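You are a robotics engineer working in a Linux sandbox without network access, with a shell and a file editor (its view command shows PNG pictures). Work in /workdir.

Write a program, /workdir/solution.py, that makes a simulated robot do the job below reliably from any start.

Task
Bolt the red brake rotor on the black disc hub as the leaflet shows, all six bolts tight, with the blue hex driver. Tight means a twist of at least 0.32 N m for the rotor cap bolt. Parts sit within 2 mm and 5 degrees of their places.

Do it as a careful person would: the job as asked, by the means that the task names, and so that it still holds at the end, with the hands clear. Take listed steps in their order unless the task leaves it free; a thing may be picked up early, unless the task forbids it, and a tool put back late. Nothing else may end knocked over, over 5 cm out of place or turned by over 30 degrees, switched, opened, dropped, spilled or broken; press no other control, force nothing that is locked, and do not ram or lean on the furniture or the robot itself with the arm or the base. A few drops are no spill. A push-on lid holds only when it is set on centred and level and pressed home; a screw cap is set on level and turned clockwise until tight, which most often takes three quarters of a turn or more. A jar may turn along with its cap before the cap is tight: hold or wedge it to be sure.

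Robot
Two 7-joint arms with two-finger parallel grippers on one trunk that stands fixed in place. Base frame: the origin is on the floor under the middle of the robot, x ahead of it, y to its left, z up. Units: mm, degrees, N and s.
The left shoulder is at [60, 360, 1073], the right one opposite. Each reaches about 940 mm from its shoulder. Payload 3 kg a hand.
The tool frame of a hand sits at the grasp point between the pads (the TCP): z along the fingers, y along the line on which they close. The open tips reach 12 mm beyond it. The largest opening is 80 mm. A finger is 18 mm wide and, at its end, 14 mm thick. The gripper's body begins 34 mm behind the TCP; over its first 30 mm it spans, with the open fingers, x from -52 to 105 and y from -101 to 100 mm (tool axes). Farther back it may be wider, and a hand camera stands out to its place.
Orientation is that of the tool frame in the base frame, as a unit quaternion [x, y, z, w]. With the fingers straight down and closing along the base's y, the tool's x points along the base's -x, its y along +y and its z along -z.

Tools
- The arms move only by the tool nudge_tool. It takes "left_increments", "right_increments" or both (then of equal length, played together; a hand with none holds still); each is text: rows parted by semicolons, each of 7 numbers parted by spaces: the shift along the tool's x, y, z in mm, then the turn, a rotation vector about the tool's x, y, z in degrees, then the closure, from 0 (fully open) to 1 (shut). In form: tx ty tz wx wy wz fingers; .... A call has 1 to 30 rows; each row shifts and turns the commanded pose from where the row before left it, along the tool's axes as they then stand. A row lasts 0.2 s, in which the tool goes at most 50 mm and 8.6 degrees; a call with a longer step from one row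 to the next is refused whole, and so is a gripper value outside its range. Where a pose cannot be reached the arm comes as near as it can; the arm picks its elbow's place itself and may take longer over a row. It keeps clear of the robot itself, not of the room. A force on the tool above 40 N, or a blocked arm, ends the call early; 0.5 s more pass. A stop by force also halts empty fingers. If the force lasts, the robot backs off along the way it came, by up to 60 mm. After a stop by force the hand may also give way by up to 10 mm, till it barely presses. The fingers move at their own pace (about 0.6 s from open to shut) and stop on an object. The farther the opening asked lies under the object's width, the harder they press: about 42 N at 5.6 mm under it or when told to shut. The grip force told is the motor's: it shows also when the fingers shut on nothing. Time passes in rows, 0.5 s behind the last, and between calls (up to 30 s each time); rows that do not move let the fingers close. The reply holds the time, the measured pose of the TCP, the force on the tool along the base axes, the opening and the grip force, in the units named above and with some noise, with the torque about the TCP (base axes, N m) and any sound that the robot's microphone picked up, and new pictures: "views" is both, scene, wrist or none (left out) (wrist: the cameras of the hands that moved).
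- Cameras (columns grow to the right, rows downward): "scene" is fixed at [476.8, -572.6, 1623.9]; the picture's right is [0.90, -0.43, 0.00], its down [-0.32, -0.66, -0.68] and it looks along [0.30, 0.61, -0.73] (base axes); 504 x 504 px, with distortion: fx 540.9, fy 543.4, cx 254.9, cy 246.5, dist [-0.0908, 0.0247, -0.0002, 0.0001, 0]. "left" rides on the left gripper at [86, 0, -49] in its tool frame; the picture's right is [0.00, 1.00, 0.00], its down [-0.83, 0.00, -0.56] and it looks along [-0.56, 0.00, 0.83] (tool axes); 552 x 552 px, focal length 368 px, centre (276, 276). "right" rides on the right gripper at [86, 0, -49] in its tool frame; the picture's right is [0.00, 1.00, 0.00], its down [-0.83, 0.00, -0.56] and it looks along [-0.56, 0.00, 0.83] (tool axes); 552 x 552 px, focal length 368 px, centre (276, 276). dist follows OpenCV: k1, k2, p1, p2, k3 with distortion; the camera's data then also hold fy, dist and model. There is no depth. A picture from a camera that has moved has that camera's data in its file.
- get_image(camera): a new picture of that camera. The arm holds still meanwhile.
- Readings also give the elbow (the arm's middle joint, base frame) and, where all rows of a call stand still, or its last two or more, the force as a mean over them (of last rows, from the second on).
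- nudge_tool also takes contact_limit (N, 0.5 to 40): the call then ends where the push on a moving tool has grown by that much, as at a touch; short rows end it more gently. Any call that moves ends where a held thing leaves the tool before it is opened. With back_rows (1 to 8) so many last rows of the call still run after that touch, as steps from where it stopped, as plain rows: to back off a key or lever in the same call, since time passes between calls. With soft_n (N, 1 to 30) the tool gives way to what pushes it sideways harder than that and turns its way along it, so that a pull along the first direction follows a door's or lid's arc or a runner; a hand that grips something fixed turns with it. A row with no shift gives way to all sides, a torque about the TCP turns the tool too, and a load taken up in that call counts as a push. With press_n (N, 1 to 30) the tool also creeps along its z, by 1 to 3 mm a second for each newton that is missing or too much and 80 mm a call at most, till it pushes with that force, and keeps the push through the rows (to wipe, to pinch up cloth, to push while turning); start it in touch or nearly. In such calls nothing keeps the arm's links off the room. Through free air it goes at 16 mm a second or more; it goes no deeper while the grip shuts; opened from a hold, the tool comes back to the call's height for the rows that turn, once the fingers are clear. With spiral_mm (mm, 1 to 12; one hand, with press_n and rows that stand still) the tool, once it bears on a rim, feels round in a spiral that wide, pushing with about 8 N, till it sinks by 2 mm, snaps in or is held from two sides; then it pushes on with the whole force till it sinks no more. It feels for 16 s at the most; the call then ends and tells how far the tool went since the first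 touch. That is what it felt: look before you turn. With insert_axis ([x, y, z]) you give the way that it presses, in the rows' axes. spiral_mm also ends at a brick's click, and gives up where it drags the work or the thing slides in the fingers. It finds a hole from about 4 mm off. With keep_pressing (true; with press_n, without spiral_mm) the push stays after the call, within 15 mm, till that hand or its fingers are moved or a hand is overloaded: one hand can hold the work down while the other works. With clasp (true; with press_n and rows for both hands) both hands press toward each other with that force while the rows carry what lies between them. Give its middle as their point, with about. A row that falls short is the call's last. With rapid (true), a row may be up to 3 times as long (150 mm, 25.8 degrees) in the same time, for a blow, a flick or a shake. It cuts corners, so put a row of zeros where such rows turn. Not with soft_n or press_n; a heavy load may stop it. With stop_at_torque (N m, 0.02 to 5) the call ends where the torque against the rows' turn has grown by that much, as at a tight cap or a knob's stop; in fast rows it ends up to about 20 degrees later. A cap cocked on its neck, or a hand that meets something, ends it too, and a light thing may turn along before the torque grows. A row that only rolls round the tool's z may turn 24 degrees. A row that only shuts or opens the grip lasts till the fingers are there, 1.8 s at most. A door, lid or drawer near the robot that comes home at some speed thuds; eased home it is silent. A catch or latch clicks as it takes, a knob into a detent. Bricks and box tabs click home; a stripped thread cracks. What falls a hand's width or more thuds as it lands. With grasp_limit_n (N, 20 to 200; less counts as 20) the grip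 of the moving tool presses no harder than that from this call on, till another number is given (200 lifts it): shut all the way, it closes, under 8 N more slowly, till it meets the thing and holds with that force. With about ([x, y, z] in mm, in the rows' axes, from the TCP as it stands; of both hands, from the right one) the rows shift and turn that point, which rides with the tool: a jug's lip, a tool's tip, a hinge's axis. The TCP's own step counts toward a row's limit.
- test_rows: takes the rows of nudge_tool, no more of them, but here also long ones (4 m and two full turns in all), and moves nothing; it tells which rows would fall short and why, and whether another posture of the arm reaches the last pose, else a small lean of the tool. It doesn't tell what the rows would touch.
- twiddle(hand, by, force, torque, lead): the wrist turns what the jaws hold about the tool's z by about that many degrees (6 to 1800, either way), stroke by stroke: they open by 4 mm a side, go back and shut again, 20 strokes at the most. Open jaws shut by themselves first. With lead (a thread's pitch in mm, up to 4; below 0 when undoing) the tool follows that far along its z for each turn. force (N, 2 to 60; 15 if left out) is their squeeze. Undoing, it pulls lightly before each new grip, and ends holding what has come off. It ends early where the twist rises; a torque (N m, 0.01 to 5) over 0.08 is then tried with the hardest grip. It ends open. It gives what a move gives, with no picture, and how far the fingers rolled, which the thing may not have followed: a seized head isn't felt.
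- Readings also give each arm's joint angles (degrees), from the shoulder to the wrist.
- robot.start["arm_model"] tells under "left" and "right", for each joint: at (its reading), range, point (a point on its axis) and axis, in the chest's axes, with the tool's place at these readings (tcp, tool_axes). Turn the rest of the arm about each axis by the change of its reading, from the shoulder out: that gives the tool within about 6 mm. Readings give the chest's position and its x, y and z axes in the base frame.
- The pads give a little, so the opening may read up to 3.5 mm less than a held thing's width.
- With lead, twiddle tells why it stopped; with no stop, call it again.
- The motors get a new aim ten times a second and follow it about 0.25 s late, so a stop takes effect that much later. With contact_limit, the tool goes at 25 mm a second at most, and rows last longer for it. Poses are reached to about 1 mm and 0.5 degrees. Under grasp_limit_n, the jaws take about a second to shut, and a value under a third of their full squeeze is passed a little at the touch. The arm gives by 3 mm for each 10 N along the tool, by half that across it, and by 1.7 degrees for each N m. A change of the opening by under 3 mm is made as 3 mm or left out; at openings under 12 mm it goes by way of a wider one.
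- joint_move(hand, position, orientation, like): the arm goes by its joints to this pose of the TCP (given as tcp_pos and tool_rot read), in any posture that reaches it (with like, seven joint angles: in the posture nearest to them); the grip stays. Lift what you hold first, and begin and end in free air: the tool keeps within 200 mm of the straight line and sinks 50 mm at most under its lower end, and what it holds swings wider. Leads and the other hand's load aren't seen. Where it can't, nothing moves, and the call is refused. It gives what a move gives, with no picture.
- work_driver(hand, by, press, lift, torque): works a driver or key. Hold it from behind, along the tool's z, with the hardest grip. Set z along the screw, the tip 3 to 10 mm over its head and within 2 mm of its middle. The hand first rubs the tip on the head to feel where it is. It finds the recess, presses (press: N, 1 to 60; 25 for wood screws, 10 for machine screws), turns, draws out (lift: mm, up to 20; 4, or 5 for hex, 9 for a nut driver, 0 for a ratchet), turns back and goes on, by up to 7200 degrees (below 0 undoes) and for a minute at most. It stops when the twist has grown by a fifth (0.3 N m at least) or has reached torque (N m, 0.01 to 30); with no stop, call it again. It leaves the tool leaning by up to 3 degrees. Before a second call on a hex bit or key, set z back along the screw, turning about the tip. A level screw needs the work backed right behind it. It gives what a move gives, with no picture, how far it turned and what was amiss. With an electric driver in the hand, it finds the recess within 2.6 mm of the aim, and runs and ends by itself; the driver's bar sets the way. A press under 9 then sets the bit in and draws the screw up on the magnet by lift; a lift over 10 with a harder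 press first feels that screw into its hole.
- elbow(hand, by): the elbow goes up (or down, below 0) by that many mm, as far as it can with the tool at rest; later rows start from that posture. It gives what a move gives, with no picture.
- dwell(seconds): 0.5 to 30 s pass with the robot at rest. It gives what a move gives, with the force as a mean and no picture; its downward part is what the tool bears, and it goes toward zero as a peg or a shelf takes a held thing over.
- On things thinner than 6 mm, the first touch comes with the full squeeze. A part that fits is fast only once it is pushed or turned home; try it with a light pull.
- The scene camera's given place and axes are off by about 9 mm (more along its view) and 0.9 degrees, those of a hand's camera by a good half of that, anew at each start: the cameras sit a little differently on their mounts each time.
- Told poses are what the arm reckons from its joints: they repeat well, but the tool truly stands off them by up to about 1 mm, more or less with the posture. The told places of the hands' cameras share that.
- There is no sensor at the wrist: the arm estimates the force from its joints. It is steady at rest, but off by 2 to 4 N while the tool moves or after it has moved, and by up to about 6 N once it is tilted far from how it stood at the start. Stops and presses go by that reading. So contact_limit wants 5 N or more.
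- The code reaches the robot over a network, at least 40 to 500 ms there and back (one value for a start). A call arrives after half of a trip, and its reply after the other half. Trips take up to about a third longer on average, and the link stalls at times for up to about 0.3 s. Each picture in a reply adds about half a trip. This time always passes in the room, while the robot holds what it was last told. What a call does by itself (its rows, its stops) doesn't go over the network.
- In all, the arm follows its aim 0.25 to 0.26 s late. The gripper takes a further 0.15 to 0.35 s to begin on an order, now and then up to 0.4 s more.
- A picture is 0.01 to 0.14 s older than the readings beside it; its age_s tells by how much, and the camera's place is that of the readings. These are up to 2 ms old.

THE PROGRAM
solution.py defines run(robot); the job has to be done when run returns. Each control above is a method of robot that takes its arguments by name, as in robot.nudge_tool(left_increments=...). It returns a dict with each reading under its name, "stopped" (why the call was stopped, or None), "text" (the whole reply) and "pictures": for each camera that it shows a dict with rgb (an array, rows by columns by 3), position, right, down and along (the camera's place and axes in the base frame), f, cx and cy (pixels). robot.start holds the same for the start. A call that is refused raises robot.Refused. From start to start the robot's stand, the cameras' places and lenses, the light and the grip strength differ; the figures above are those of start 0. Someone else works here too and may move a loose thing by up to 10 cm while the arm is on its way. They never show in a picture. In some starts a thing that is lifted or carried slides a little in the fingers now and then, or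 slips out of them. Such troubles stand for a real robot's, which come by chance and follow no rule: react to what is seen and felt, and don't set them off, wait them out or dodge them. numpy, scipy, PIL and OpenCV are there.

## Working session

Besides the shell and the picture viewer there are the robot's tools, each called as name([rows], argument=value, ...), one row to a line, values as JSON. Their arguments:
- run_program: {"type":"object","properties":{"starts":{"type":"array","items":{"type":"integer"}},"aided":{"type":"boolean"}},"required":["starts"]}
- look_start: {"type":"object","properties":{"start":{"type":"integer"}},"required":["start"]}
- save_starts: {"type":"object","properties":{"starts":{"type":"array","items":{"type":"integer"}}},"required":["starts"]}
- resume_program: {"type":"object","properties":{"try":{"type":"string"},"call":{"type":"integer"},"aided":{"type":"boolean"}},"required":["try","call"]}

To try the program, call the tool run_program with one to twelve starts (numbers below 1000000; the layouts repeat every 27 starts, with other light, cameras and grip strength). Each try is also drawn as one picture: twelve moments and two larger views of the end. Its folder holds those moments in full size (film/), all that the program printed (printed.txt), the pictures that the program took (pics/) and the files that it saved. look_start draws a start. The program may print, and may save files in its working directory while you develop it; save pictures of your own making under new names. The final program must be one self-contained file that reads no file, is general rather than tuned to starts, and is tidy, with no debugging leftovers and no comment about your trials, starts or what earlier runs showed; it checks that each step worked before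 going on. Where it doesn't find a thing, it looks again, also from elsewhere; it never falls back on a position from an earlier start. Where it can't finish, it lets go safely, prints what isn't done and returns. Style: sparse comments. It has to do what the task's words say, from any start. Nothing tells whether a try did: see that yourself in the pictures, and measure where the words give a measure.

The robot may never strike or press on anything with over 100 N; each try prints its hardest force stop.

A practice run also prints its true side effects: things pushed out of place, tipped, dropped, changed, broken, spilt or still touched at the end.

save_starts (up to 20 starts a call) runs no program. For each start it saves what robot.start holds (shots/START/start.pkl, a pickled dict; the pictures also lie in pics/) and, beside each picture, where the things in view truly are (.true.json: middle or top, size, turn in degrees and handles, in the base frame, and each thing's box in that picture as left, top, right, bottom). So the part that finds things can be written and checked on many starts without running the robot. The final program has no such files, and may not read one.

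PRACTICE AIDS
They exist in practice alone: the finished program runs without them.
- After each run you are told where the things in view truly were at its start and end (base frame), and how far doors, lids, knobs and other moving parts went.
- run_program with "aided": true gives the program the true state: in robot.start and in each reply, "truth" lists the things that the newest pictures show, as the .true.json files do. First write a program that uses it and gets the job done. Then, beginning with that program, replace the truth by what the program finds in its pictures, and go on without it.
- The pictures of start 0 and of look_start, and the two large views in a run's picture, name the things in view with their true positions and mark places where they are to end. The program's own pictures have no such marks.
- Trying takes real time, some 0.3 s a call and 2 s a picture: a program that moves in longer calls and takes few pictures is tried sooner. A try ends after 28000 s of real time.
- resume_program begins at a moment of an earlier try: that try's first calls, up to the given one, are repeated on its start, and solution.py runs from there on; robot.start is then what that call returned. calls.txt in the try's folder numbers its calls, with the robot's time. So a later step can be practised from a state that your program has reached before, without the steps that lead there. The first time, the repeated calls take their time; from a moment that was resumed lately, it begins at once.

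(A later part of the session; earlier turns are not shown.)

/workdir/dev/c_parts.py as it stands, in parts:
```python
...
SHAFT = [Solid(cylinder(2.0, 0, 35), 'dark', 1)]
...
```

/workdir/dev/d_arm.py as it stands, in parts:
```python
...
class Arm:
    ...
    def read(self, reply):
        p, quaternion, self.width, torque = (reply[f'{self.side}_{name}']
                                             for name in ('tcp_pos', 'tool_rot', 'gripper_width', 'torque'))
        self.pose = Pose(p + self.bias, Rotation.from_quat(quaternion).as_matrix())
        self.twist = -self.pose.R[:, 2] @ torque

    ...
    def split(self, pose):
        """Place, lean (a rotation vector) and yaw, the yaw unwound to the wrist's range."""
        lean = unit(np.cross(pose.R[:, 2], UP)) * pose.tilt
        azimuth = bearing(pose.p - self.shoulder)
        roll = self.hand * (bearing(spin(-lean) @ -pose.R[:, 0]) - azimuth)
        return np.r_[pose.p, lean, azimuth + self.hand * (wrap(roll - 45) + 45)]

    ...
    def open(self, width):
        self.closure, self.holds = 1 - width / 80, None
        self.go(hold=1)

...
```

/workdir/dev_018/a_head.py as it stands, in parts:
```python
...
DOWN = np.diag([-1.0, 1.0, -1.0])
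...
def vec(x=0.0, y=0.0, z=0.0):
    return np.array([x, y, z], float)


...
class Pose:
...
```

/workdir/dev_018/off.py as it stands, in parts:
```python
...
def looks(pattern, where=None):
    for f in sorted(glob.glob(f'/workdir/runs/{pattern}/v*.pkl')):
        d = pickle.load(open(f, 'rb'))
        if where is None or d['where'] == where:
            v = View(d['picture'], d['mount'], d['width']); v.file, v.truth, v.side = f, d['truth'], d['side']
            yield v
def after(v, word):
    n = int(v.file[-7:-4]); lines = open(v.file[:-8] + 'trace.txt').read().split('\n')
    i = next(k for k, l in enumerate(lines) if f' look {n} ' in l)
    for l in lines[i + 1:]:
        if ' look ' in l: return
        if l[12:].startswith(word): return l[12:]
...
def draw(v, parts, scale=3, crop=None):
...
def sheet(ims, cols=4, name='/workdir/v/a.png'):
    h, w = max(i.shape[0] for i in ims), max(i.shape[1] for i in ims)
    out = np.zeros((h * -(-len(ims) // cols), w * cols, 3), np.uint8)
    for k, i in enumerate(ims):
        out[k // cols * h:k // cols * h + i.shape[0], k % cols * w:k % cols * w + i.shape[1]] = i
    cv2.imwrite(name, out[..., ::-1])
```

```bash
cd /workdir && for s in 100 101 107 109; do echo == $s; grep -v ' look \|NOW' runs/022_start$s/trace.txt | tail -n 17 | cut -c1-190; done
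```

```text
== 100
 116  198.4     r go 1 <714.13 -16.51 950.17 y147.23 t0.23> e [0. 0. 0.] f [0.70 0.40 1.20] tw 0.08 w 13.90 g 0.10  
 117  200.6     r go 8 <714.43 -16.71 972.67 y147.23 t0.23> e [ 0.3 -0.2  0.5] f [0.50 -0.20 0.60] tw -0.11 w 13.90 g 0.10  
 118  200.6         TRUE rotor cap bolt [717.00 -18.00 936.00] -123.00 0 [929.00 942.00]
 118  200.6 seen rotor <735.41 -29.47 931.52 y-29.85 t0.00> 0.77 moved [-0.24  0.35  0.46]
 118  200.6 seen bolt <716.80 -17.69 941.52 y0.00 t0.00> 1.00 moved [-0.13 -0.16  0.  ]
 118  200.6 ===== start_bolt
 119  201.9     r go 1 <714.35 -16.41 972.41 y147.23 t0.23> e [ 0.15 -0.1   0.05] f [0.40 -0.20 0.60] tw -0.10 w 39.70 g 0.10  
 120  206.5     r go 20 <750.65 -220.11 963.71 y-90.16 t0.16> e [ 0.24 -0.37 -0.37] f [1.10 0.30 -0.70] tw 0.11 w 39.70 g 0.00  
 121  206.5 seen driver <750.67 -220.20 922.08 y90.02 t0.00> 0.94 moved [ 0.25 -0.46  0.  ]
 122  209.0     r go 8 <750.91 -219.80 924.09 y-90.16 t0.16> e [0.25 0.4  0.01] f [-0.60 -0.90 -0.20] tw 0.01 w 39.70 g 0.20  
 123  210.4     r go 1 <750.91 -219.60 924.19 y-90.16 t0.36> e [0.25 0.6  0.11] f [-0.40 -0.80 0.70] tw -0.00 w 17.10 g 32.20  
 124  211.3     r go 1 <750.91 -219.60 924.19 y-90.16 t0.36> e [0.25 0.6  0.11] f [-0.60 -0.70 0.80] tw 0.04 w 17.10 g 32.60  
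 125  214.8     r go 14 <751.11 -219.70 984.49 y-90.16 t0.36> e [0.45 0.5  0.41] f [0.70 0.70 -0.50] tw -0.06 w 16.20 g 32.00  
 126  214.8         TRUE blue hex driver [750.00 -220.00 921.00] -90.00 0 [859.00 984.00]
 126  214.8 seen driver <750.69 -220.47 981.88 y89.87 t0.41> 0.12 moved [-0.16 -0.55 -0.52]
 126  214.8 ##### TROUBLE the driver is not where it should be
 126  214.8 ===== trouble
== 101
  45   87.5     l go 14 <684.45 -0.72 1019.39 y-179.19 t8.03> e [-0.23 -0.68  0.17] f [0.40 0.70 0.40] tw -0.03 w 79.90 g 0.10  
  46   87.5         TRUE black disc hub [707.00 2.00 877.00] -90.00 0 [809.00 945.00]
  47   90.4     l go 10 <695.18 19.38 1018.99 y121.01 t8.01> e [-0.29 -0.01 -0.23] f [1.40 0.30 -0.30] tw -0.18 w 79.90 g 0.00  
  48   90.4 hub <706.33 1.52 929.55 y-29.87 t0.00> 0.96 0.68
  48   90.4 grip <-68.09 -20.82 2.00 y107.00 t0.00> 5.66
  49   92.2     l go 1 <695.07 19.37 1018.87 y121.16 t8.01> e [-0.24 -0.   -0.11] f [1.30 0.30 -0.30] tw -0.19 w 27.70 g 0.10  
  50   94.6     l go 9 <738.47 130.97 870.17 y97.22 t0.00> e [-0.62  0.28 -0.18] f [1.50 0.90 -0.30] tw -0.12 w 27.70 g 0.10  
  51   94.6 seen rotor <809.46 139.67 838.35 y-9.78 t0.00> 0.70 moved [-0.28  0.13  0.  ]
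  52   97.2     l go 8 <739.37 130.82 840.64 y97.22 t0.00> e [0.55 0.11 0.29] f [1.20 0.20 -0.10] tw 0.00 w 27.70 g 0.10  
  53   98.3     l go 1 <739.27 130.72 840.64 y97.22 t0.00> e [0.45 0.01 0.29] f [1.40 -0.20 -0.10] tw -0.03 w 17.90 g 24.30  
  54   99.2     l go 1 <739.47 130.62 840.94 y97.13 t0.11> e [ 0.65 -0.09  0.59] f [1.80 0.80 1.10] tw -0.07 w 17.90 g 23.50  
  55  100.9     l go 5 <739.07 130.62 860.44 y97.22 t0.16> e [ 0.25 -0.09  0.09] f [0.80 0.00 -2.00] tw -0.23 w 17.90 g 24.10  
  56  104.6     l go 15 <637.47 17.82 964.14 y77.34 t0.16> e [0.55 0.45 0.59] f [1.60 -0.60 -0.60] tw 0.03 w 17.90 g 24.30  
  57  104.6         TRUE red brake rotor [707.00 3.00 963.00] -90.00 5 [955.00 971.00]
  57  104.6 seen rotor <706.71 -0.28 960.12 y-31.36 t3.29> 0.28 moved [-0.27 -2.45 -2.15]
  57  104.6 ##### TROUBLE the rotor is not where it should be
  57  104.6 ===== trouble
== 107
  54   97.5     l go 9 <689.61 182.55 871.51 y96.89 t0.11> e [-0.14  0.38  0.89] f [-0.20 0.60 -1.60] tw -0.00 w 27.80 g 0.00  
  55   97.5 seen rotor <760.04 191.47 838.62 y-9.95 t0.00> 0.65 moved [-0.38  0.56  0.  ]
  56  100.0     l go 8 <689.89 182.72 840.94 y96.89 t0.23> e [ 0.52 -0.    0.32] f [0.20 2.60 -0.40] tw 0.22 w 27.80 g 0.20  
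  57  101.1     l go 1 <689.79 182.72 841.14 y96.81 t0.26> e [ 0.42 -0.    0.52] f [-1.20 2.50 1.10] tw 0.22 w 17.90 g 33.30  
  58  101.9     l go 1 <689.79 182.82 841.14 y96.81 t0.26> e [0.42 0.1  0.52] f [-0.30 2.60 -0.20] tw 0.23 w 17.90 g 32.80  
  59  103.5     l go 5 <689.69 183.72 860.24 y96.89 t0.36> e [ 0.32  1.   -0.38] f [-0.20 1.60 -2.20] tw -0.11 w 17.90 g 32.90  
  60  107.2     l go 15 <587.89 66.52 963.54 y77.09 t0.26> e [ 0.22  0.64 -0.15] f [-0.20 0.40 -1.40] tw 0.05 w 17.90 g 33.20  
  61  107.2         TRUE red brake rotor [657.00 50.00 960.00] -89.00 0 [959.00 962.00]
  61  107.2 seen rotor <656.93 50.97 960.22 y-28.86 t0.39> 0.59 moved [-0.38  0.29 -1.08]
  62  110.0     l go 10 <588.98 66.75 940.63 y76.10 t0.58> e [0.67 0.13 0.57] f [0.40 0.90 0.10] tw 0.16 w 17.90 g 32.80  
  63  110.0         TRUE red brake rotor [658.00 50.00 937.00] -90.00 0 [936.00 939.00]
  63  110.0 seen rotor <657.78 49.92 936.65 y-29.93 t0.37> 0.64 moved [-0.02 -0.16 -0.49]
  64  111.4     l go 3 <588.81 66.84 938.41 y76.03 t0.62> e [0.51 0.09 0.23] f [0.20 0.90 0.10] tw 0.11 w 17.90 g 32.70  
  65  114.0     l go 10 <588.61 66.74 934.11 y76.10 t0.69> e [ 0.31 -0.01  1.93] f [-0.40 0.10 3.00] tw 0.10 w 17.90 g 33.00  
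  65  114.0 set False <657.37 49.80 931.06 y-30.05 t0.37>
  65  114.0 ##### TROUBLE the hub was not felt under the rotor
  65  114.0 ===== trouble
== 109
  38   75.1     l go 9 <589.15 180.01 869.74 y96.89 t0.11> e [-0.32 -0.34 -0.11] f [0.10 -0.30 2.90] tw 0.04 w 28.30 g 0.10  
  39   75.1 seen rotor <660.35 189.13 837.85 y-9.92 t0.00> 0.73 moved [0.21 0.08 0.  ]
  40   78.2     l go 8 <589.99 180.30 840.44 y96.89 t0.11> e [ 0.3  -0.06  0.59] f [-0.50 -1.00 1.80] tw 0.11 w 28.30 g 0.10  
  41   79.7     l go 1 <589.89 180.40 840.04 y96.89 t0.16> e [0.2  0.04 0.19] f [-0.30 -0.80 2.20] tw 0.11 w 17.60 g 39.10  
  42   80.7     l go 1 <589.89 180.40 840.04 y96.89 t0.11> e [0.2  0.04 0.19] f [-0.80 -0.60 2.60] tw 0.13 w 17.60 g 38.80  
  43   82.6     l go 5 <589.19 180.70 860.24 y96.89 t0.11> e [-0.5   0.34  0.39] f [0.10 0.00 0.40] tw -0.27 w 17.60 g 39.20  
  44   86.3     l go 14 <615.39 34.80 963.74 y77.09 t0.00> e [-0.3  -0.42  0.3 ] f [0.80 -0.30 0.10] tw 0.14 w 17.60 g 39.00  
  45   86.3         TRUE red brake rotor [684.00 20.00 961.00] -90.00 0 [960.00 963.00]
  45   86.3 seen rotor <684.43 18.63 961.00 y-29.83 t0.27> 0.46 moved [-0.48 -0.27 -0.65]
  46   90.1     l go 11 <615.94 35.95 938.62 y76.76 t0.11> e [-0.21  0.47 -0.19] f [-0.70 -0.10 -0.90] tw 0.44 w 17.60 g 38.80  
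  47   90.1         TRUE red brake rotor [685.00 21.00 936.00] -90.00 0 [935.00 938.00]
  47   90.1 seen rotor <684.90 18.79 935.63 y-30.38 t0.47> 0.52 moved [-0.06 -0.38 -0.52]
  48   92.2     l go 3 <615.82 36.01 936.73 y77.25 t0.73> e [-0.31  0.38 -0.15] f [0.50 -1.30 1.10] tw 0.34 w 17.60 g 39.40  
  49   95.1     l go 10 <616.32 35.81 932.23 y76.76 t0.92> e [0.19 0.18 1.35] f [2.60 -2.90 3.60] tw 0.15 w 17.60 g 39.50  
  49   95.1 set False <685.13 18.85 930.19 y-30.44 t0.36>
  49   95.1 ##### TROUBLE the hub was not felt under the rotor
  49   95.1 ===== trouble
```

```bash
cd /workdir && for s in 106 111; do echo == $s; grep -v ' look \|NOW' runs/022_start$s/trace.txt | tail -n 16 | cut -c1-190; done;  echo == 105; sed -n '/===== tighten/,$p' runs/022_start105/trace.txt | grep -v ' look \|NOW' | cut -c1-170
```

```text
== 106
 267  594.4     r go 3 <846.43 -220.61 965.73 y-89.83 t2.29> e [0.35 0.53 0.01] f [0.30 -1.90 -2.40] tw 0.12 w 16.80 g 41.00  
 268  596.5     r go 7 <846.73 -220.01 958.83 y-89.83 t2.38> e [0.16 1.04 0.09] f [1.20 -0.70 -1.30] tw 0.20 w 16.80 g 40.90  
 269  599.0     r go 9 <847.93 -219.91 927.33 y-89.83 t1.65> e [0.37 0.97 0.05] f [-0.30 -1.80 -2.50] tw 0.17 w 16.80 g 40.70  
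 270  601.1     r go 7 <847.73 -220.21 924.53 y-89.83 t1.65> e [0. 0. 0.] f [0.30 -0.90 -0.20] tw 0.11 w 16.80 g 41.20 stopped in row 7 (right hand): the force on the tool changed by as much
 270  601.1 stowed [ -0.04   0.71 -39.25]
 271  602.3     r go 1 <847.73 -220.21 924.53 y-89.83 t1.65> e [0. 0. 0.] f [0.40 -1.20 -0.70] tw 0.12 w 40.00 g 0.10  
 272  604.0     r go 5 <847.23 -220.41 960.13 y-89.83 t2.38> e [-0.05 -0.12  0.6 ] f [0.50 -2.20 -1.00] tw 0.01 w 40.00 g 0.00  
 272  604.0 ===== return_driver
 272  604.0 plan 0 3.50 33.26
 273  605.3     r go 1 <847.13 -220.61 959.73 y-89.83 t2.38> e [-0.15 -0.32  0.2 ] f [0.10 -3.10 -0.70] tw 0.02 w 14.00 g 0.00  
 274  607.9     r go 10 <739.03 -182.71 855.73 y-60.26 t0.11> e [0.02 0.08 0.21] f [0.40 0.00 -0.80] tw 0.13 w 14.00 g 0.10  
 275  607.9         TRUE blue hex driver [849.00 -221.00 871.00] -90.00 2 [809.00 933.00]
 275  607.9 seen rack <740.43 -318.20 826.73 y-0.64 t0.00> 0.54 moved [  -0.32 -118.38    0.  ]
 275  607.9 seen bolt <740.59 -304.20 831.73 y0.00 t0.00> 0.00 moved [0. 0. 0.]
 275  607.9 ##### TROUBLE the bolt is not where it should be
 275  607.9 ===== trouble
== 111
 445 1005.9     r go 14 <751.27 -220.18 974.16 y-90.00 t0.16> e [ 0.25 -0.52 -0.71] f [2.90 0.00 -0.20] tw 0.01 w 17.00 g 43.40  
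 446 1005.9         TRUE red brake rotor [737.00 -30.00 931.00] -92.00 0 [930.00 932.00]
 446 1005.9         TRUE rotor cap bolt [717.00 -39.00 931.00] -119.00 0 [924.00 937.00]
 446 1005.9         TRUE rotor cap bolt [719.00 -18.00 931.00] -125.00 0 [924.00 937.00]
 446 1005.9         TRUE blue hex driver [752.00 -221.00 921.00] -90.00 1 [859.00 983.00]
 446 1005.9         TRUE black disc hub [737.00 -30.00 877.00] -91.00 0 [809.00 945.00]
 446 1005.9 seen driver <751.53 -221.86 973.08 y89.94 t0.10> 0.88 moved [-0.05  0.32 -0.36]
 446 1005.9 seen bit <751.39 -220.81 859.38 y89.94 t0.10> 0.92 moved [-0.33  1.13  0.  ]
 446 1005.9 driver <1.93 -0.06 1.27 y180.00 t0.00> [  0.8    0.27 114.97]
 446 1005.9 seen block <749.95 -220.70 848.26 y-0.17 t0.00> 0.99 moved [-0.69  0.55  0.  ]
 447 1008.0     r go 5 <750.37 -219.16 964.75 y-89.92 t0.16> e [ 0.15  0.74 -0.47] f [1.60 -0.10 -1.40] tw 0.11 w 17.00 g 43.60  
 448 1009.3     r go 3 <749.97 -220.26 965.65 y-89.92 t0.16> e [-0.25 -0.36  0.43] f [1.90 -0.60 -0.80] tw 0.11 w 17.00 g 44.20  
 449 1010.7     r go 3 <749.97 -220.16 965.55 y-89.92 t0.16> e [-0.25 -0.26  0.33] f [1.90 -0.70 -0.90] tw 0.12 w 17.00 g 43.70  
 450 1012.4     r go 7 <750.07 -219.86 964.15 y-89.92 t0.16> e [0. 0. 0.] f [2.00 0.00 0.20] tw 0.06 w 17.00 g 43.90 stopped in row 5 (right hand): the force on the tool changed by as much a
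 450 1012.4 ##### TROUBLE the driver does not enter its block
 450 1012.4 ===== trouble
== 105
 196  369.1 ===== tighten
 197  373.1     r go 17 <676.40 60.67 1061.43 y39.52 t0.16> e [-0.33 -0.4   0.55] f [-1.20 0.40 -1.60] tw 0.11 w 17.00 g 24.80  
 198  373.1         TRUE rotor cap bolt [637.00 63.00 936.00] -114.00 0 [929.00 942.00]
 198  373.1         TRUE rotor cap bolt [654.00 29.00 931.00] -27.00 0 [924.00 937.00]
 198  373.1         TRUE blue hex driver [675.00 61.00 1008.00] 40.00 0 [946.00 1071.00]
 198  373.1 seen rotor <656.42 50.78 932.20 y-30.16 t0.00> 0.72 moved [0.27 0.14 0.02]
 198  373.1 seen driver <676.09 59.86 1059.84 y-140.23 t0.13> 0.80 moved [-0.14 -0.11  0.53]
 198  373.1 seen bit <675.69 60.24 946.14 y-140.23 t0.13> 0.76 moved [-0.57  0.18  0.  ]
 198  373.1 driver <-0.75 0.31 1.46 y-180.00 t0.00> [ -1.08  -0.2  115.16]
 199  374.4     r go 3 <676.64 60.52 1058.97 y39.15 t0.16> e [-0.38 -0.72 -0.4 ] f [-0.70 0.40 -0.90] tw 0.08 w 17.00 g 25.80  
 200  375.6     r go 3 <677.04 61.02 1059.17 y39.15 t0.16> e [ 0.02 -0.22 -0.2 ] f [-0.40 1.60 -0.70] tw 0.02 w 17.00 g 24.90  
 201  380.9     r roll 18 <675.74 62.02 1052.67 y99.24 t0.11> e [-0.34  0.21 -6.7 ] f [-1.90 -0.60 6.20] tw -0.09 w 17.00 g 24.90  
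 201  380.9 stroke 10.00 7.70 False
 202  384.9     r roll 15 <677.34 61.72 1057.87 y39.15 t0.16> e [  0.32   0.48 -10.5 ] f [0.40 0.80 -1.70] tw 0.08 w 17.00 g 24.70  
 203  384.9         TRUE rotor cap bolt [675.00 61.00 935.00] -167.00 0 [929.00 942.00]
 203  384.9         TRUE blue hex driver [676.00 61.00 1005.00] 39.00 0 [943.00 1067.00]
 203  384.9 seen rotor <656.50 50.80 932.33 y-30.26 t0.00> 0.71 moved [0.08 0.02 0.13]
 203  384.9 seen driver <677.19 60.71 1056.78 y-140.85 t0.19> 0.76 moved [0.04 0.05 0.2 ]
 203  384.9 seen bit <676.27 60.86 943.09 y-140.85 t0.19> 0.70 moved [-0.54  0.2   0.  ]
 203  384.9 driver <-0.69 0.29 1.26 y180.00 t0.00> [ -0.98  -0.21 114.97]
 204  386.2     r go 3 <677.14 61.25 1059.06 y39.41 t0.23> e [ 0.1   0.09 -0.24] f [0.00 0.60 -1.10] tw 0.16 w 17.00 g 24.80  
 205  391.0     r roll 18 <675.64 61.75 1052.16 y99.66 t0.00> e [-0.55  0.05 -7.14] f [-2.40 2.40 2.60] tw 0.17 w 17.00 g 25.30  
 205  391.0 stroke 10.00 7.26 False
 206  394.7     r roll 15 <675.94 60.95 1058.06 y39.05 t0.34> e [ -1.1   -0.21 -10.24] f [-0.80 0.80 -0.20] tw 0.07 w 17.00 g 24.90  
 207  394.7         TRUE rotor cap bolt [675.00 61.00 934.00] -105.00 0 [928.00 941.00]
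 207  394.7         TRUE blue hex driver [675.00 61.00 1005.00] 39.00 0 [943.00 1068.00]
 207  394.7 seen rotor <656.66 50.83 932.12 y-30.27 t0.00> 0.71 moved [ 0.17  0.03 -0.21]
 207  394.7 seen driver <676.09 60.59 1056.62 y-140.96 t0.29> 0.73 moved [-0.02 -0.02  0.07]
 207  394.7 seen bit <676.02 60.79 942.93 y-140.96 t0.29> 0.69 moved [-0.65  0.1   0.  ]
 207  394.7 driver <-0.71 0.30 1.19 y180.00 t0.00> [ -1.15  -0.19 114.89]
 208  396.0     r go 3 <676.90 61.41 1058.84 y39.52 t0.34> e [-0.43  0.1  -0.17] f [-1.40 1.90 -0.80] tw 0.06 w 17.00 g 24.80  
 209  397.2     r go 3 <677.40 61.61 1058.94 y39.52 t0.36> e [ 0.07  0.3  -0.07] f [-0.40 0.70 -0.80] tw 0.00 w 17.00 g 25.10  
 210  401.9     r roll 18 <676.60 61.71 1051.24 y99.41 t0.32> e [ 0.28 -0.18 -7.77] f [-2.20 1.10 4.00] tw 0.07 w 17.00 g 24.70  
 210  401.9 stroke 10.00 6.63 False
 211  405.5     r roll 15 <678.00 61.61 1055.64 y39.15 t0.57> e [  0.67   0.3  -12.37] f [-1.90 0.40 -2.30] tw 0.03 w 17.00 g 25.00  
 211  405.5 ##### TROUBLE the driver does not take the bolt
 211  405.5 ===== trouble
```

```bash
cd /workdir && for s in 103 105 106 111; do echo == $s; grep 'stroke\|=====' runs/022_start$s/trace.txt | awk '{ if ($3=="stroke") printf "%s%s ", $5, ($6=="True"?"*":""); else if ($4=="tighten") print "|", $2 }'; echo; done; grep -h 'depth\|felt\|stowed\|plan' runs/022_start{100,103,105,106,111}/trace.txt | cut -c1-150; sed -n '/ 1[5-7][0-9] /p' runs/022_start111/trace.txt | grep -v look | cut -c1-170
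```

```text
== 103
9.35 8.64 7.96 7.34 6.84 5.86 5.04 4.64 4.65* | 314.6
8.51 7.69 6.90 6.10 5.68 5.09 4.48 3.68 3.39* | 424.3
8.90 8.29 7.50 6.89 6.09 5.49 4.79 4.28* | 524.1
8.93 8.13 7.23 6.63 5.83 5.02 4.63 4.13* | 734.8
8.79 7.99 7.39 6.59 5.79 5.09 4.49 3.99* | 831.5
9.17 8.27 7.79 7.09 6.28 5.68 4.87 4.77* | 939.1

== 105
8.05 7.45 6.45 6.16 5.55 4.96 4.35 3.55 3.56* | 369.1
7.70 7.26 6.63 
== 106
9.19 8.29 7.59 6.79 5.99 5.69 5.19 4.79* | 367.6
9.12 8.02 7.82 6.92 6.32 5.72 5.12 5.02* | 475.7
8.77 8.17 7.67 6.67 6.07 5.67 4.97 4.77* | 585.6

== 111
9.20 8.60 8.10 7.00 6.60 5.80 5.40 5.00* | 339.5
9.13 8.50 8.00 7.29 6.60 5.80 5.30 5.19* | 446.4
9.50 8.99 8.09 7.49 6.79 6.00 5.49 5.39* | 552.3
9.54 8.64 8.04 7.35 6.65 6.14 5.44 5.34* | 779.2
9.42 8.81 8.11 7.60 6.81 6.11 5.50 5.01* | 892.1
9.33 8.63 8.23 7.42 6.92 6.03 5.62 5.52* | 1002.3

  66  112.7 plan 0 -3.50 44.80
  71  124.5 felt [-0.63 -0.45  0.36]
  81  139.2 depth 2.51 [-0.08 -0.44 -2.51] <-3.40 0.05 8.32 y-92.91 t0.00>
  84  143.1 plan 0 -3.50 40.10
  89  151.9 felt [-0.4   0.42  0.29]
  98  168.2 depth 2.34 [ 0.35 -0.15 -2.34] <-3.42 0.03 7.89 y27.10 t0.00>
 101  172.0 plan 0 -3.50 31.10
 107  185.1 felt [-0.69  0.13  0.64]
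 115  197.2 depth 1.90 [-0.43 -0.11 -1.9 ] <-3.00 0.13 8.01 y147.24 t0.00>
  66  107.2 plan 0 -3.50 44.80
  71  118.9 felt [-0.12  0.28 -0.47]
  79  130.6 depth 2.07 [ 0.07 -0.26 -2.07] <-3.65 -0.29 8.10 y-93.15 t0.00>
  82  134.5 plan 0 -3.50 40.34
  87  143.3 felt [-0.24 -0.29 -0.66]
  96  158.8 depth 2.24 [-0.2   0.57 -2.24] <-4.16 -0.28 8.10 y26.83 t0.00>
  99  162.1 plan 0 -3.50 30.67
 105  174.7 felt [ 0.    0.18 -0.21]
 113  186.1 depth 2.14 [ 0.3  -0.28 -2.14] <-3.45 -0.08 8.00 y146.83 t0.00>
 259  535.8 stowed [  0.71  -0.17 -38.85]
 261  538.5 plan 0 -3.50 22.58
 266  547.8 felt [ 0.09 -0.05 -0.23]
 274  559.7 depth 1.58 [-0.45 -0.28 -1.58] <-3.32 -0.25 7.80 y96.90 t0.00>
 277  563.3 plan 0 -3.50 18.38
 282  572.3 felt [ 0.11  0.08 -0.41]
 290  586.0 depth 2.02 [ 0.15 -0.04 -2.02] <-3.61 -0.24 8.11 y-33.24 t0.00>
 293  589.7 plan 0 -3.50 9.60
 298  599.2 felt [-0.04  0.18 -0.19]
 307  612.2 depth 2.34 [-0.4   0.02 -2.34] <-3.90 -0.12 7.10 y-153.30 t0.00>
 442  950.5 stowed [  0.11  -0.11 -38.94]
  82  139.8 plan 0 -3.50 44.80
  87  151.3 felt [ 0.17 -0.24 -0.03]
  97  165.3 depth 2.12 [-0.07 -0.41 -2.12] <-2.48 -0.21 7.59 y-93.19 t0.00>
 100  169.0 plan 0 -3.50 39.80
 105  177.2 felt [0.18 0.35 0.18]
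 116  194.5 depth 0.50 [ 0.39  0.64 -0.5 ] <-2.49 -0.11 7.99 y26.82 t0.00>
 121  200.0 depth 0.23 [ 0.07  0.01 -0.23] <-2.30 -0.07 7.99 y26.82 t0.00>
 127  207.6 depth 2.07 [ 0.23 -0.2  -2.07] <-1.66 -0.00 7.99 y26.82 t0.00>
 130  211.4 plan 0 -3.50 31.72
 136  224.2 felt [-0.92  0.25  0.12]
 146  237.9 depth 2.42 [-0.52  0.15 -2.42] <-3.67 -0.12 8.20 y146.82 t0.00>
  78  145.9 plan 0 -3.50 44.80
  83  158.4 felt [0.  0.1 0.2]
  92  172.2 depth 1.60 [-0.25  0.08 -1.6 ] <-2.39 -0.17 7.90 y-93.13 t0.00>
  95  175.8 plan 0 -3.50 39.98
 100  185.3 felt [ 0.06  0.15 -0.01]
 111  205.5 depth 2.08 [-0.62 -0.11 -2.08] <-2.34 -0.09 8.11 y27.05 t0.00>
 114  209.5 plan 0 -3.50 30.59
 120  223.2 felt [ 0.73  0.01 -0.02]
 128  236.6 depth 2.19 [ 0.51  0.37 -2.19] <-2.42 -0.03 8.00 y146.76 t0.00>
 270  601.1 stowed [ -0.04   0.71 -39.25]
 272  604.0 plan 0 3.50 33.26
  66  119.2 plan 0 -3.50 44.80
  71  132.2 felt [ 0.69 -0.02 -0.34]
  81  148.0 depth 2.03 [-0.09  0.04 -2.03] <-2.85 -0.22 8.11 y-92.98 t0.00>
  84  151.7 plan 0 -3.50 40.27
  89  161.3 felt [ 0.05  0.23 -0.1 ]
  99  179.7 depth 2.08 [-0.28  0.42 -2.08] <-2.89 -0.32 7.91 y26.91 t0.00>
 102  183.9 plan 0 -3.50 31.12
 108  197.8 felt [-0.2   0.15 -0.35]
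 118  213.4 depth 2.14 [ 0.16 -0.51 -2.14] <-3.55 -0.03 8.00 y146.87 t0.00>
 257  567.4 stowed [  0.39  -0.08 -38.84]
 259  570.5 plan 0 -3.50 22.78
 264  580.4 felt [-0.03 -0.15  0.05]
 274  596.7 depth 1.78 [-0.38  0.33 -1.78] <-2.86 -0.27 7.80 y96.47 t0.00>
 277  600.6 plan 0 -3.50 18.82
 282  610.8 felt [ 0.01 -0.91 -0.51]
 290  625.9 depth 2.22 [-0.03 -0.26 -2.22] <-3.99 -0.01 8.39 y-33.82 t0.00>
 293  630.1 plan 0 -3.50 10.26
 298  640.5 felt [-0.22  0.11 -0.15]
 306  652.4 depth 2.29 [ 0.09 -0.23 -2.29] <-3.68 -0.21 8.30 y-153.93 t0.00>
 150  294.9     r roll 15 <733.64 -52.91 1056.26 y29.43 t0.23> e [-0.4  -0.22 -8.15] f [2.10 -0.70 -0.30] tw -0.02 w 17.00 g 43.70  
 151  296.2     r go 3 <733.54 -53.21 1055.06 y29.32 t0.16> e [-0.27 -0.56 -0.3 ] f [1.30 0.10 -0.60] tw 0.10 w 17.00 g 44.00  
 152  297.6     r go 3 <733.54 -53.11 1055.06 y29.32 t0.16> e [-0.27 -0.46 -0.3 ] f [1.10 0.20 -0.70] tw 0.09 w 17.00 g 44.00  
 153  298.9     r go 3 <733.64 -52.91 1055.96 y29.80 t0.11> e [-0.17 -0.26  0.6 ] f [1.20 0.40 -1.10] tw 0.09 w 17.00 g 43.80  
 154  303.9     r roll 18 <733.04 -52.51 1050.16 y89.92 t0.11> e [-0.63  0.27 -5.2 ] f [0.80 -2.20 4.70] tw 0.05 w 17.00 g 44.20  
 154  303.9 stroke 6.60 5.80 False
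 155  307.6     r roll 15 <733.64 -52.31 1055.66 y29.07 t0.11> e [-0.17  0.34 -8.7 ] f [1.20 -0.70 -0.70] tw -0.03 w 17.00 g 43.70  
 156  309.0     r go 3 <733.74 -52.11 1055.06 y29.55 t0.26> e [-0.07  0.54  0.5 ] f [1.10 -1.40 -0.50] tw -0.08 w 17.00 g 43.40  
 157  310.4     r go 3 <733.74 -52.11 1055.06 y29.55 t0.26> e [-0.07  0.54  0.5 ] f [1.00 -1.40 -0.40] tw -0.08 w 17.00 g 44.00  
 158  311.7     r go 3 <734.64 -52.71 1053.76 y29.55 t0.26> e [ 0.83 -0.06 -0.8 ] f [0.50 -0.70 0.10] tw -0.03 w 17.00 g 43.90  
 159  318.4     r roll 30 <732.84 -53.01 1049.76 y149.62 t0.26> e [-1.29 -0.01 -4.4 ] f [-0.20 -0.90 6.30] tw 0.06 w 17.00 g 44.20  
 159  318.4 stroke 5.80 5.40 False
 160  321.8     r roll 12 <733.54 -53.31 1055.66 y29.18 t0.36> e [-0.7  -0.64 -7.5 ] f [1.00 -0.10 0.80] tw 0.06 w 17.00 g 43.90  
 161  323.1     r go 3 <733.44 -53.01 1053.66 y29.80 t0.26> e [-0.37 -0.36 -0.5 ] f [1.10 0.70 0.60] tw 0.10 w 17.00 g 43.80  
 162  324.5     r go 3 <733.44 -53.01 1053.76 y29.80 t0.26> e [-0.37 -0.36 -0.4 ] f [1.20 0.60 0.50] tw 0.09 w 17.00 g 44.10  
 163  325.8     r go 3 <733.44 -52.91 1053.66 y29.32 t0.26> e [-0.37 -0.26 -0.5 ] f [0.50 -0.60 1.70] tw 0.08 w 17.00 g 44.20  
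 164  330.1     r roll 30 <733.44 -53.31 1049.36 y-90.89 t0.23> e [0. 0. 0.] f [-0.80 -1.10 1.80] tw 0.08 w 17.00 g 43.90 stopped in row 18 (right hand): the torque grew 
 164  330.1 stroke 5.40 5.00 True
 165  331.7     r roll 4 <733.44 -53.01 1049.36 y-93.97 t0.16> e [0.   0.31 0.  ] f [1.40 -0.60 0.60] tw 0.47 w 17.00 g 44.00  
 166  333.2     r roll 4 <733.54 -53.01 1049.46 y-97.29 t0.16> e [0.11 0.32 0.1 ] f [0.30 -0.60 1.60] tw 0.53 w 17.00 g 44.00  
 167  334.8     r roll 4 <733.34 -53.11 1049.46 y-101.20 t0.11> e [-0.09  0.23  0.1 ] f [2.30 0.00 0.80] tw 0.59 w 17.00 g 44.20  
 168  336.3     r roll 4 <733.44 -53.01 1049.46 y-104.54 t0.11> e [0.02 0.34 0.1 ] f [1.90 0.90 1.60] tw 0.67 w 17.30 g 44.00  
 169  337.8     r roll 3 <733.54 -53.11 1049.36 y-94.13 t0.11> e [0.1  0.21 0.  ] f [1.20 -0.60 0.10] tw -0.03 w 17.00 g 44.00  
 170  339.5     r go 5 <733.94 -53.31 1057.56 y-94.13 t0.26> e [ 0.4 -0.2  0.2] f [0.70 -0.30 -0.20] tw -0.09 w 17.00 g 43.90  
 170  339.5 ===== tighten
 171  344.3     r go 20 <753.64 -20.81 1059.86 y30.49 t0.81> e [0.42 0.6  0.11] f [1.00 -0.70 0.10] tw 0.04 w 17.00 g 43.60  
 172  344.3         TRUE red brake rotor [736.00 -30.00 931.00] -90.00 0 [930.00 932.00]
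 172  344.3         TRUE rotor cap bolt [755.00 -20.00 936.00] 116.00 0 [929.00 942.00]
 172  344.3         TRUE rotor cap bolt [734.00 -52.00 931.00] -61.00 0 [924.00 937.00]
 172  344.3         TRUE blue hex driver [754.00 -20.00 1007.00] 31.00 1 [944.00 1070.00]
 172  344.3 seen rotor <734.97 -31.02 932.14 y-30.27 t0.00> 0.75 moved [-0.08 -0.16  0.07]
 172  344.3 seen driver <753.85 -20.34 1059.10 y-149.60 t0.80> 0.97 moved [-0.1  -0.07  0.08]
 172  344.3 seen bit <755.12 -21.19 945.41 y-149.60 t0.80> 0.66 moved [-0.31 -0.77  0.  ]
 172  344.3 driver <0.94 -0.15 0.91 y-180.00 t0.00> [  0.28   0.36 114.6 ]
 173  346.0     r go 3 <752.88 -21.28 1059.23 y30.97 t0.92> e [0.07 0.36 0.5 ] f [-0.40 -1.00 0.40] tw 0.07 w 17.00 g 44.00  
 174  351.0     r roll 18 <752.48 -22.98 1053.43 y90.82 t1.39> e [-0.39 -0.89 -5.3 ] f [-0.10 -0.80 5.80] tw 0.02 w 17.00 g 44.20  
 174  351.0 stroke 10.00 9.13 False
 175  355.1     r roll 15 <753.08 -22.58 1060.23 y30.38 t0.94> e [ 0.38 -0.89 -7.5 ] f [1.20 -0.20 0.30] tw -0.01 w 17.00 g 44.00  
 176  356.5     r go 3 <752.58 -22.38 1057.93 y30.85 t1.04> e [-0.69 -0.96  0.06] f [0.40 -1.30 0.30] tw 0.08 w 17.00 g 44.10  
 177  357.8     r go 3 <753.98 -21.38 1057.43 y31.43 t0.32> e [ 0.71  0.04 -0.44] f [1.40 -1.00 1.20] tw 0.05 w 17.00 g 44.00  
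 178  359.2     r go 3 <753.98 -21.38 1057.13 y30.85 t0.32> e [ 0.71  0.04 -0.74] f [1.80 -0.90 0.80] tw 0.03 w 17.00 g 44.20  
 179  364.1     r roll 18 <752.98 -21.18 1052.83 y90.65 t0.57> e [-0.71  0.67 -4.67] f [-0.40 -1.20 5.30] tw 0.02 w 17.00 g 44.00  
 179  364.1 stroke 9.13 8.50 False
```

```bash
cd /workdir && cat > solution.py <<'EOF'
import numpy as np
from scipy.spatial.transform import Rotation
def run(robot):
    side = 'left' if robot.start['left_grasp_force'] > 5 else 'right'
    R = Rotation.from_quat(robot.start[side + '_tool_rot']).as_matrix()
    def go(d, n, hold=2, **kw):
        s = R.T @ np.array(d) / n
        r = robot.nudge_tool(**{side + '_increments': '; '.join(['%.3f %.3f %.3f 0 0 0 1' % tuple(s)] * n + ['0 0 0 0 0 0 1'] * hold)}, **kw)
        t = [(t['centre'], t['yaw'], t['tilt'], t['foot_top_z']) for t in robot.get_image(camera=side)['truth'] if 'hub' in t['name']]
        print(r['time'], d, r[side + '_tcp_pos'], r[side + '_ft_force'], r[side + '_gripper_width'], t, (r['stopped'] or '')[:60])
    for k in range(8):
        go([0, 0, 2], 3, 3)
    for k in range(4):
        go([0, 0, 0], 1, 10)
EOF
```

```text
(no output)
```

resume_program(try="022_start104", call=37, aided=true)

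```text
start 104: the program ran to its end; ended at 86 s after 24 calls; force stops 0; side effects: disc hub is still touched; picture: runs/023_start104/film.png
truly, at the start (base frame, mm): red brake rotor middle [810.0, 140.0, 838.0], turned -70.0 degrees; rotor cap bolt middle [740.0, -130.0, 825.0], turned -90.0 degrees; rotor cap bolt middle [740.0, -158.0, 825.0], turned -90.0 degrees; rotor cap bolt middle [740.0, -186.0, 825.0], turned -90.0 degrees; rotor cap bolt middle [740.0, -214.0, 825.0], turned -90.0 degrees; rotor cap bolt middle [740.0, -242.0, 825.0], turned -90.0 degrees; rotor cap bolt middle [740.0, -270.0, 825.0], turned -90.0 degrees; green star driver middle [780.0, 429.0, 806.0], turned -90.0 degrees; black disc hub middle [835.0, -30.0, 877.0], turned -90.0 degrees; rotor job board middle [790.0, -30.0, 824.0], turned -90.0 degrees
truly, at the end (base frame, mm): red brake rotor middle [810.0, 140.0, 838.0], turned -70.0 degrees; rotor cap bolt middle [740.0, -186.0, 825.0], turned -90.0 degrees; rotor cap bolt middle [740.0, -214.0, 825.0], turned -90.0 degrees; rotor cap bolt middle [740.0, -270.0, 825.0], turned -90.0 degrees; black disc hub middle [836.0, -31.0, 877.0], turned -90.0 degrees; rotor job board middle [790.0, -30.0, 824.0], turned -90.0 degrees; blue hex driver middle [850.0, -220.0, 871.0], turned -90.0 degrees; rotor leaflet middle [1010.0, -280.0, 933.0], turned -90.0 degrees; slotted brake rotor middle [1175.0, 25.0, 801.0], turned -80.0 degrees; green star driver middle [780.0, 429.0, 806.0], turned -90.0 degrees
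59.9 [0, 0, 2] [835.8, -30.4, 915.4] [-2.5, -1.3, -3.8] 58.0 [([835.0, -30.0, 877.0], -90.0, 0, [809.0, 945.0])] 
61.8 [0, 0, 2] [835.8, -30.4, 915.4] [-3.8, -1.4, -9.6] 58.0 [([835.0, -30.0, 877.0], -90.0, 0, [809.0, 945.0])] 
63.8 [0, 0, 2] [836.0, -30.4, 915.4] [-3.8, -1.4, -14.8] 58.0 [([835.0, -30.0, 877.0], -90.0, 0, [809.0, 946.0])] 
65.8 [0, 0, 2] [836.7, -30.6, 916.7] [-2.6, -1.6, -16.2] 58.0 [([836.0, -30.0, 877.0], -90.0, 0, [809.0, 946.0])] 
68.1 [0, 0, 2] [838.4, -29.3, 931.3] [-5.1, 0.6, -3.5] 48.2 [([836.0, -31.0, 877.0], -90.0, 0, [809.0, 945.0])] stopped in row 6 (right hand): the held thing left the tool;
70.0 [0, 0, 2] [838.4, -29.3, 931.3] [-3.7, 1.1, -4.8] 48.2 [([836.0, -31.0, 877.0], -90.0, 0, [809.0, 945.0])] 
72.0 [0, 0, 2] [838.5, -29.3, 931.4] [-3.4, 1.5, -10.0] 48.0 [([836.0, -31.0, 877.0], -90.0, 0, [809.0, 945.0])] 
74.0 [0, 0, 2] [838.3, -29.6, 932.6] [-3.6, 0.7, -11.1] 48.0 [([836.0, -31.0, 877.0], -90.0, 0, [809.0, 945.0])] 
76.9 [0, 0, 0] [838.3, -29.6, 932.7] [-3.3, 1.1, -11.1] 48.0 [([836.0, -31.0, 877.0], -90.0, 0, [809.0, 945.0])] 
79.9 [0, 0, 0] [838.3, -29.6, 932.7] [-3.4, 0.7, -10.9] 48.0 [([836.0, -31.0, 877.0], -90.0, 0, [809.0, 945.0])] 
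82.9 [0, 0, 0] [838.3, -29.6, 932.8] [-3.3, 0.6, -10.8] 48.0 [([836.0, -31.0, 877.0], -90.0, 0, [809.0, 945.0])] 
85.8 [0, 0, 0] [838.3, -29.6, 932.8] [-3.2, 0.5, -10.5] 48.0 [([836.0, -31.0, 877.0], -90.0, 0, [809.0, 945.0])]
```

resume_program(try="022_start108", call=42, aided=true)

```text
start 108: the program ran to its end; ended at 107 s after 24 calls; force stops 0; side effects: disc hub is still touched; picture: runs/024_start108/film.png
truly, at the start (base frame, mm): red brake rotor middle [760.0, 240.0, 838.0], turned -70.0 degrees; rotor cap bolt middle [690.0, -30.0, 825.0], turned -90.0 degrees; rotor cap bolt middle [690.0, -58.0, 825.0], turned -90.0 degrees; rotor cap bolt middle [690.0, -86.0, 825.0], turned -90.0 degrees; rotor cap bolt middle [690.0, -114.0, 825.0], turned -90.0 degrees; rotor cap bolt middle [690.0, -142.0, 825.0], turned -90.0 degrees; rotor cap bolt middle [690.0, -170.0, 825.0], turned -90.0 degrees; blue hex driver middle [800.0, -120.0, 871.0], turned -90.0 degrees; rotor leaflet middle [960.0, -180.0, 933.0], turned -90.0 degrees; rotor job board middle [740.0, 70.0, 824.0], turned -90.0 degrees; black disc hub middle [785.0, 70.0, 877.0], turned -90.0 degrees; green star driver middle [730.0, 529.0, 806.0], turned -90.0 degrees
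truly, at the end (base frame, mm): red brake rotor middle [760.0, 240.0, 838.0], turned -70.0 degrees; rotor cap bolt middle [690.0, -30.0, 825.0], turned -90.0 degrees; rotor cap bolt middle [690.0, -58.0, 825.0], turned -90.0 degrees; rotor cap bolt middle [690.0, -86.0, 825.0], turned -90.0 degrees; rotor cap bolt middle [690.0, -114.0, 825.0], turned -90.0 degrees; rotor cap bolt middle [690.0, -142.0, 825.0], turned -90.0 degrees; rotor cap bolt middle [690.0, -170.0, 825.0], turned -90.0 degrees; black disc hub middle [785.0, 69.0, 877.0], turned -90.0 degrees; rotor job board middle [740.0, 70.0, 824.0], turned -90.0 degrees; rotor leaflet middle [960.0, -180.0, 933.0], turned -90.0 degrees; slotted brake rotor middle [1125.0, 125.0, 801.0], turned -80.0 degrees; green star driver middle [730.0, 529.0, 806.0], turned -90.0 degrees
77.9 [0, 0, 2] [784.2, 70.1, 915.8] [-2.6, 1.5, -7.6] 57.9 [([785.0, 70.0, 877.0], -90.0, 0, [809.0, 945.0])] 
80.2 [0, 0, 2] [784.2, 70.1, 915.8] [-3.0, 1.6, -13.4] 57.9 [([785.0, 70.0, 877.0], -90.0, 0, [809.0, 945.0])] 
82.4 [0, 0, 2] [784.2, 70.1, 915.8] [-3.4, 1.3, -19.1] 57.9 [([785.0, 70.0, 877.0], -90.0, 0, [809.0, 945.0])] 
84.8 [0, 0, 2] [784.3, 70.0, 917.2] [-2.7, 1.7, -21.6] 57.9 [([785.0, 70.0, 879.0], -90.0, 0, [810.0, 947.0])] 
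87.0 [0, 0, 2] [784.7, 70.4, 918.8] [-3.1, 1.9, -21.8] 57.9 [([785.0, 70.0, 880.0], -90.0, 0, [812.0, 948.0])] 
89.3 [0, 0, 2] [784.4, 70.2, 921.3] [-3.0, 2.7, -21.3] 57.9 [([785.0, 70.0, 882.0], -90.0, 0, [814.0, 951.0])] 
91.5 [0, 0, 2] [785.0, 70.4, 923.5] [-3.9, 2.4, -21.3] 57.9 [([786.0, 70.0, 884.0], -90.0, 0, [816.0, 953.0])] 
93.8 [0, 0, 2] [784.8, 70.0, 925.4] [-2.9, 2.2, -21.0] 57.9 [([786.0, 70.0, 887.0], -90.0, 0, [818.0, 955.0])] 
97.1 [0, 0, 0] [785.1, 69.0, 934.3] [-1.1, -1.7, -6.0] 51.8 [([785.0, 69.0, 877.0], -90.0, 0, [809.0, 945.0])] 
100.3 [0, 0, 0] [785.0, 69.1, 934.3] [-1.1, -1.5, -5.9] 51.8 [([785.0, 69.0, 877.0], -90.0, 0, [809.0, 945.0])] 
103.6 [0, 0, 0] [785.0, 69.1, 934.3] [-1.4, -1.5, -6.0] 51.8 [([785.0, 69.0, 877.0], -90.0, 0, [809.0, 945.0])] 
106.8 [0, 0, 0] [785.0, 69.1, 934.3] [-1.4, -1.5, -6.0] 51.5 [([785.0, 69.0, 877.0], -90.0, 0, [809.0, 945.0])]
```

```bash
cd /workdir && cat > dev/t23.py <<'EOF'
exec(open('/workdir/dev/off.py').read())
ims = []
for pat in ('022_start111', '022_start100', '022_start105'):
  for v in looks(pat):
    t = after(v, 'driver')
    if t:
        tip = np.array(t.split('[')[1].strip(']').split(), float)
        print(v.file[-22:], t, after(v, 'seen bit')[-40:])
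        ims.append(draw(v, [(SHAFT, Pose(v.tool(tip), v.tool.R @ DOWN))], 4, (v.tool(tip - vec(z=15)), 36)))
sheet(ims[:15], 5)
v = list(looks('022_start100'))[-1]; w = list(looks('022_start101'))[-1]
sheet([cv2.resize(x.rgb.astype(np.uint8), None, fx=1.2, fy=1.2) for x in (v, w)], 2, '/workdir/v/b.png')
EOF
python3 dev/t23.py
```

```text
Traceback (most recent call last):
  File "/workdir/dev/t23.py", line 7, in <module>
    tip = np.array(t.split('[')[1].strip(']').split(), float)
                   ~~~~~~~~~~~~^^^
IndexError: list index out of range
```

```bash
cd /workdir && sed -i "s/    if t:/    if t and '[' in t:/" dev/t23.py && python3 dev/t23.py
```

```text
/022_start111/v036.pkl driver <0.73 -0.09 1.37 y180.00 t0.00> [ -0.31   0.22 115.07] 00 t0.17> 0.95 moved [-0.31  1.03  0.  ]
/022_start111/v037.pkl driver <1.06 -0.16 0.99 y-180.00 t0.00> [ -0.05   0.18 114.69] 66 t0.12> 0.95 moved [-0.8  -0.84  0.  ]
/022_start111/v038.pkl driver <0.94 -0.15 0.91 y-180.00 t0.00> [  0.28   0.36 114.6 ] 60 t0.80> 0.66 moved [-0.31 -0.77  0.  ]
/022_start111/v039.pkl driver <0.92 -0.16 0.68 y180.00 t0.00> [  0.69   0.23 114.38] 70 t0.18> 0.94 moved [ 0.02 -0.45  0.  ]
/022_start111/v040.pkl driver <0.84 -0.06 0.92 y180.00 t0.00> [  0.7    0.29 114.62] 27 t0.16> 0.95 moved [-0.35  0.14  0.  ]
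/022_start111/v051.pkl driver <1.38 -0.06 1.58 y-180.00 t0.00> [  0.81   0.31 115.28] 95 t0.27> 0.95 moved [-0.37  0.57  0.  ]
/022_start111/v052.pkl driver <1.99 -0.08 0.94 y180.00 t0.00> [  1.17   0.19 114.64] 98 t0.19> 0.92 moved [-0.55 -0.66  0.  ]
/022_start111/v053.pkl driver <1.27 -0.18 1.13 y180.00 t0.00> [  1.14  -0.   114.83] 80 t0.10> 0.86 moved [-0.03 -0.22  0.  ]
/022_start111/v054.pkl driver <2.25 -0.11 0.91 y180.00 t0.00> [  1.58   0.38 114.61] 17 t0.37> 0.95 moved [-0.32 -0.77  0.  ]
/022_start111/v055.pkl driver <1.93 -0.06 1.27 y180.00 t0.00> [  0.8    0.27 114.97] 94 t0.10> 0.92 moved [-0.33  1.13  0.  ]
/022_start105/v041.pkl driver <-0.07 0.31 1.32 y-180.00 t0.00> [ -0.91  -0.28 115.02] 89.86 t0.17> 0.95 moved [0.59 0.83 0.  ]
/022_start105/v042.pkl driver <-0.58 0.31 1.99 y-180.00 t0.00> [ -1.05  -0.21 115.69] 00 t0.07> 0.94 moved [-0.69  0.12  0.  ]
/022_start105/v043.pkl driver <-0.75 0.31 1.46 y-180.00 t0.00> [ -1.08  -0.2  115.16] 23 t0.13> 0.76 moved [-0.57  0.18  0.  ]
/022_start105/v044.pkl driver <-0.69 0.29 1.26 y180.00 t0.00> [ -0.98  -0.21 114.97] 85 t0.19> 0.70 moved [-0.54  0.2   0.  ]
/022_start105/v045.pkl driver <-0.71 0.30 1.19 y180.00 t0.00> [ -1.15  -0.19 114.89] 96 t0.29> 0.69 moved [-0.65  0.1   0.  ]
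```

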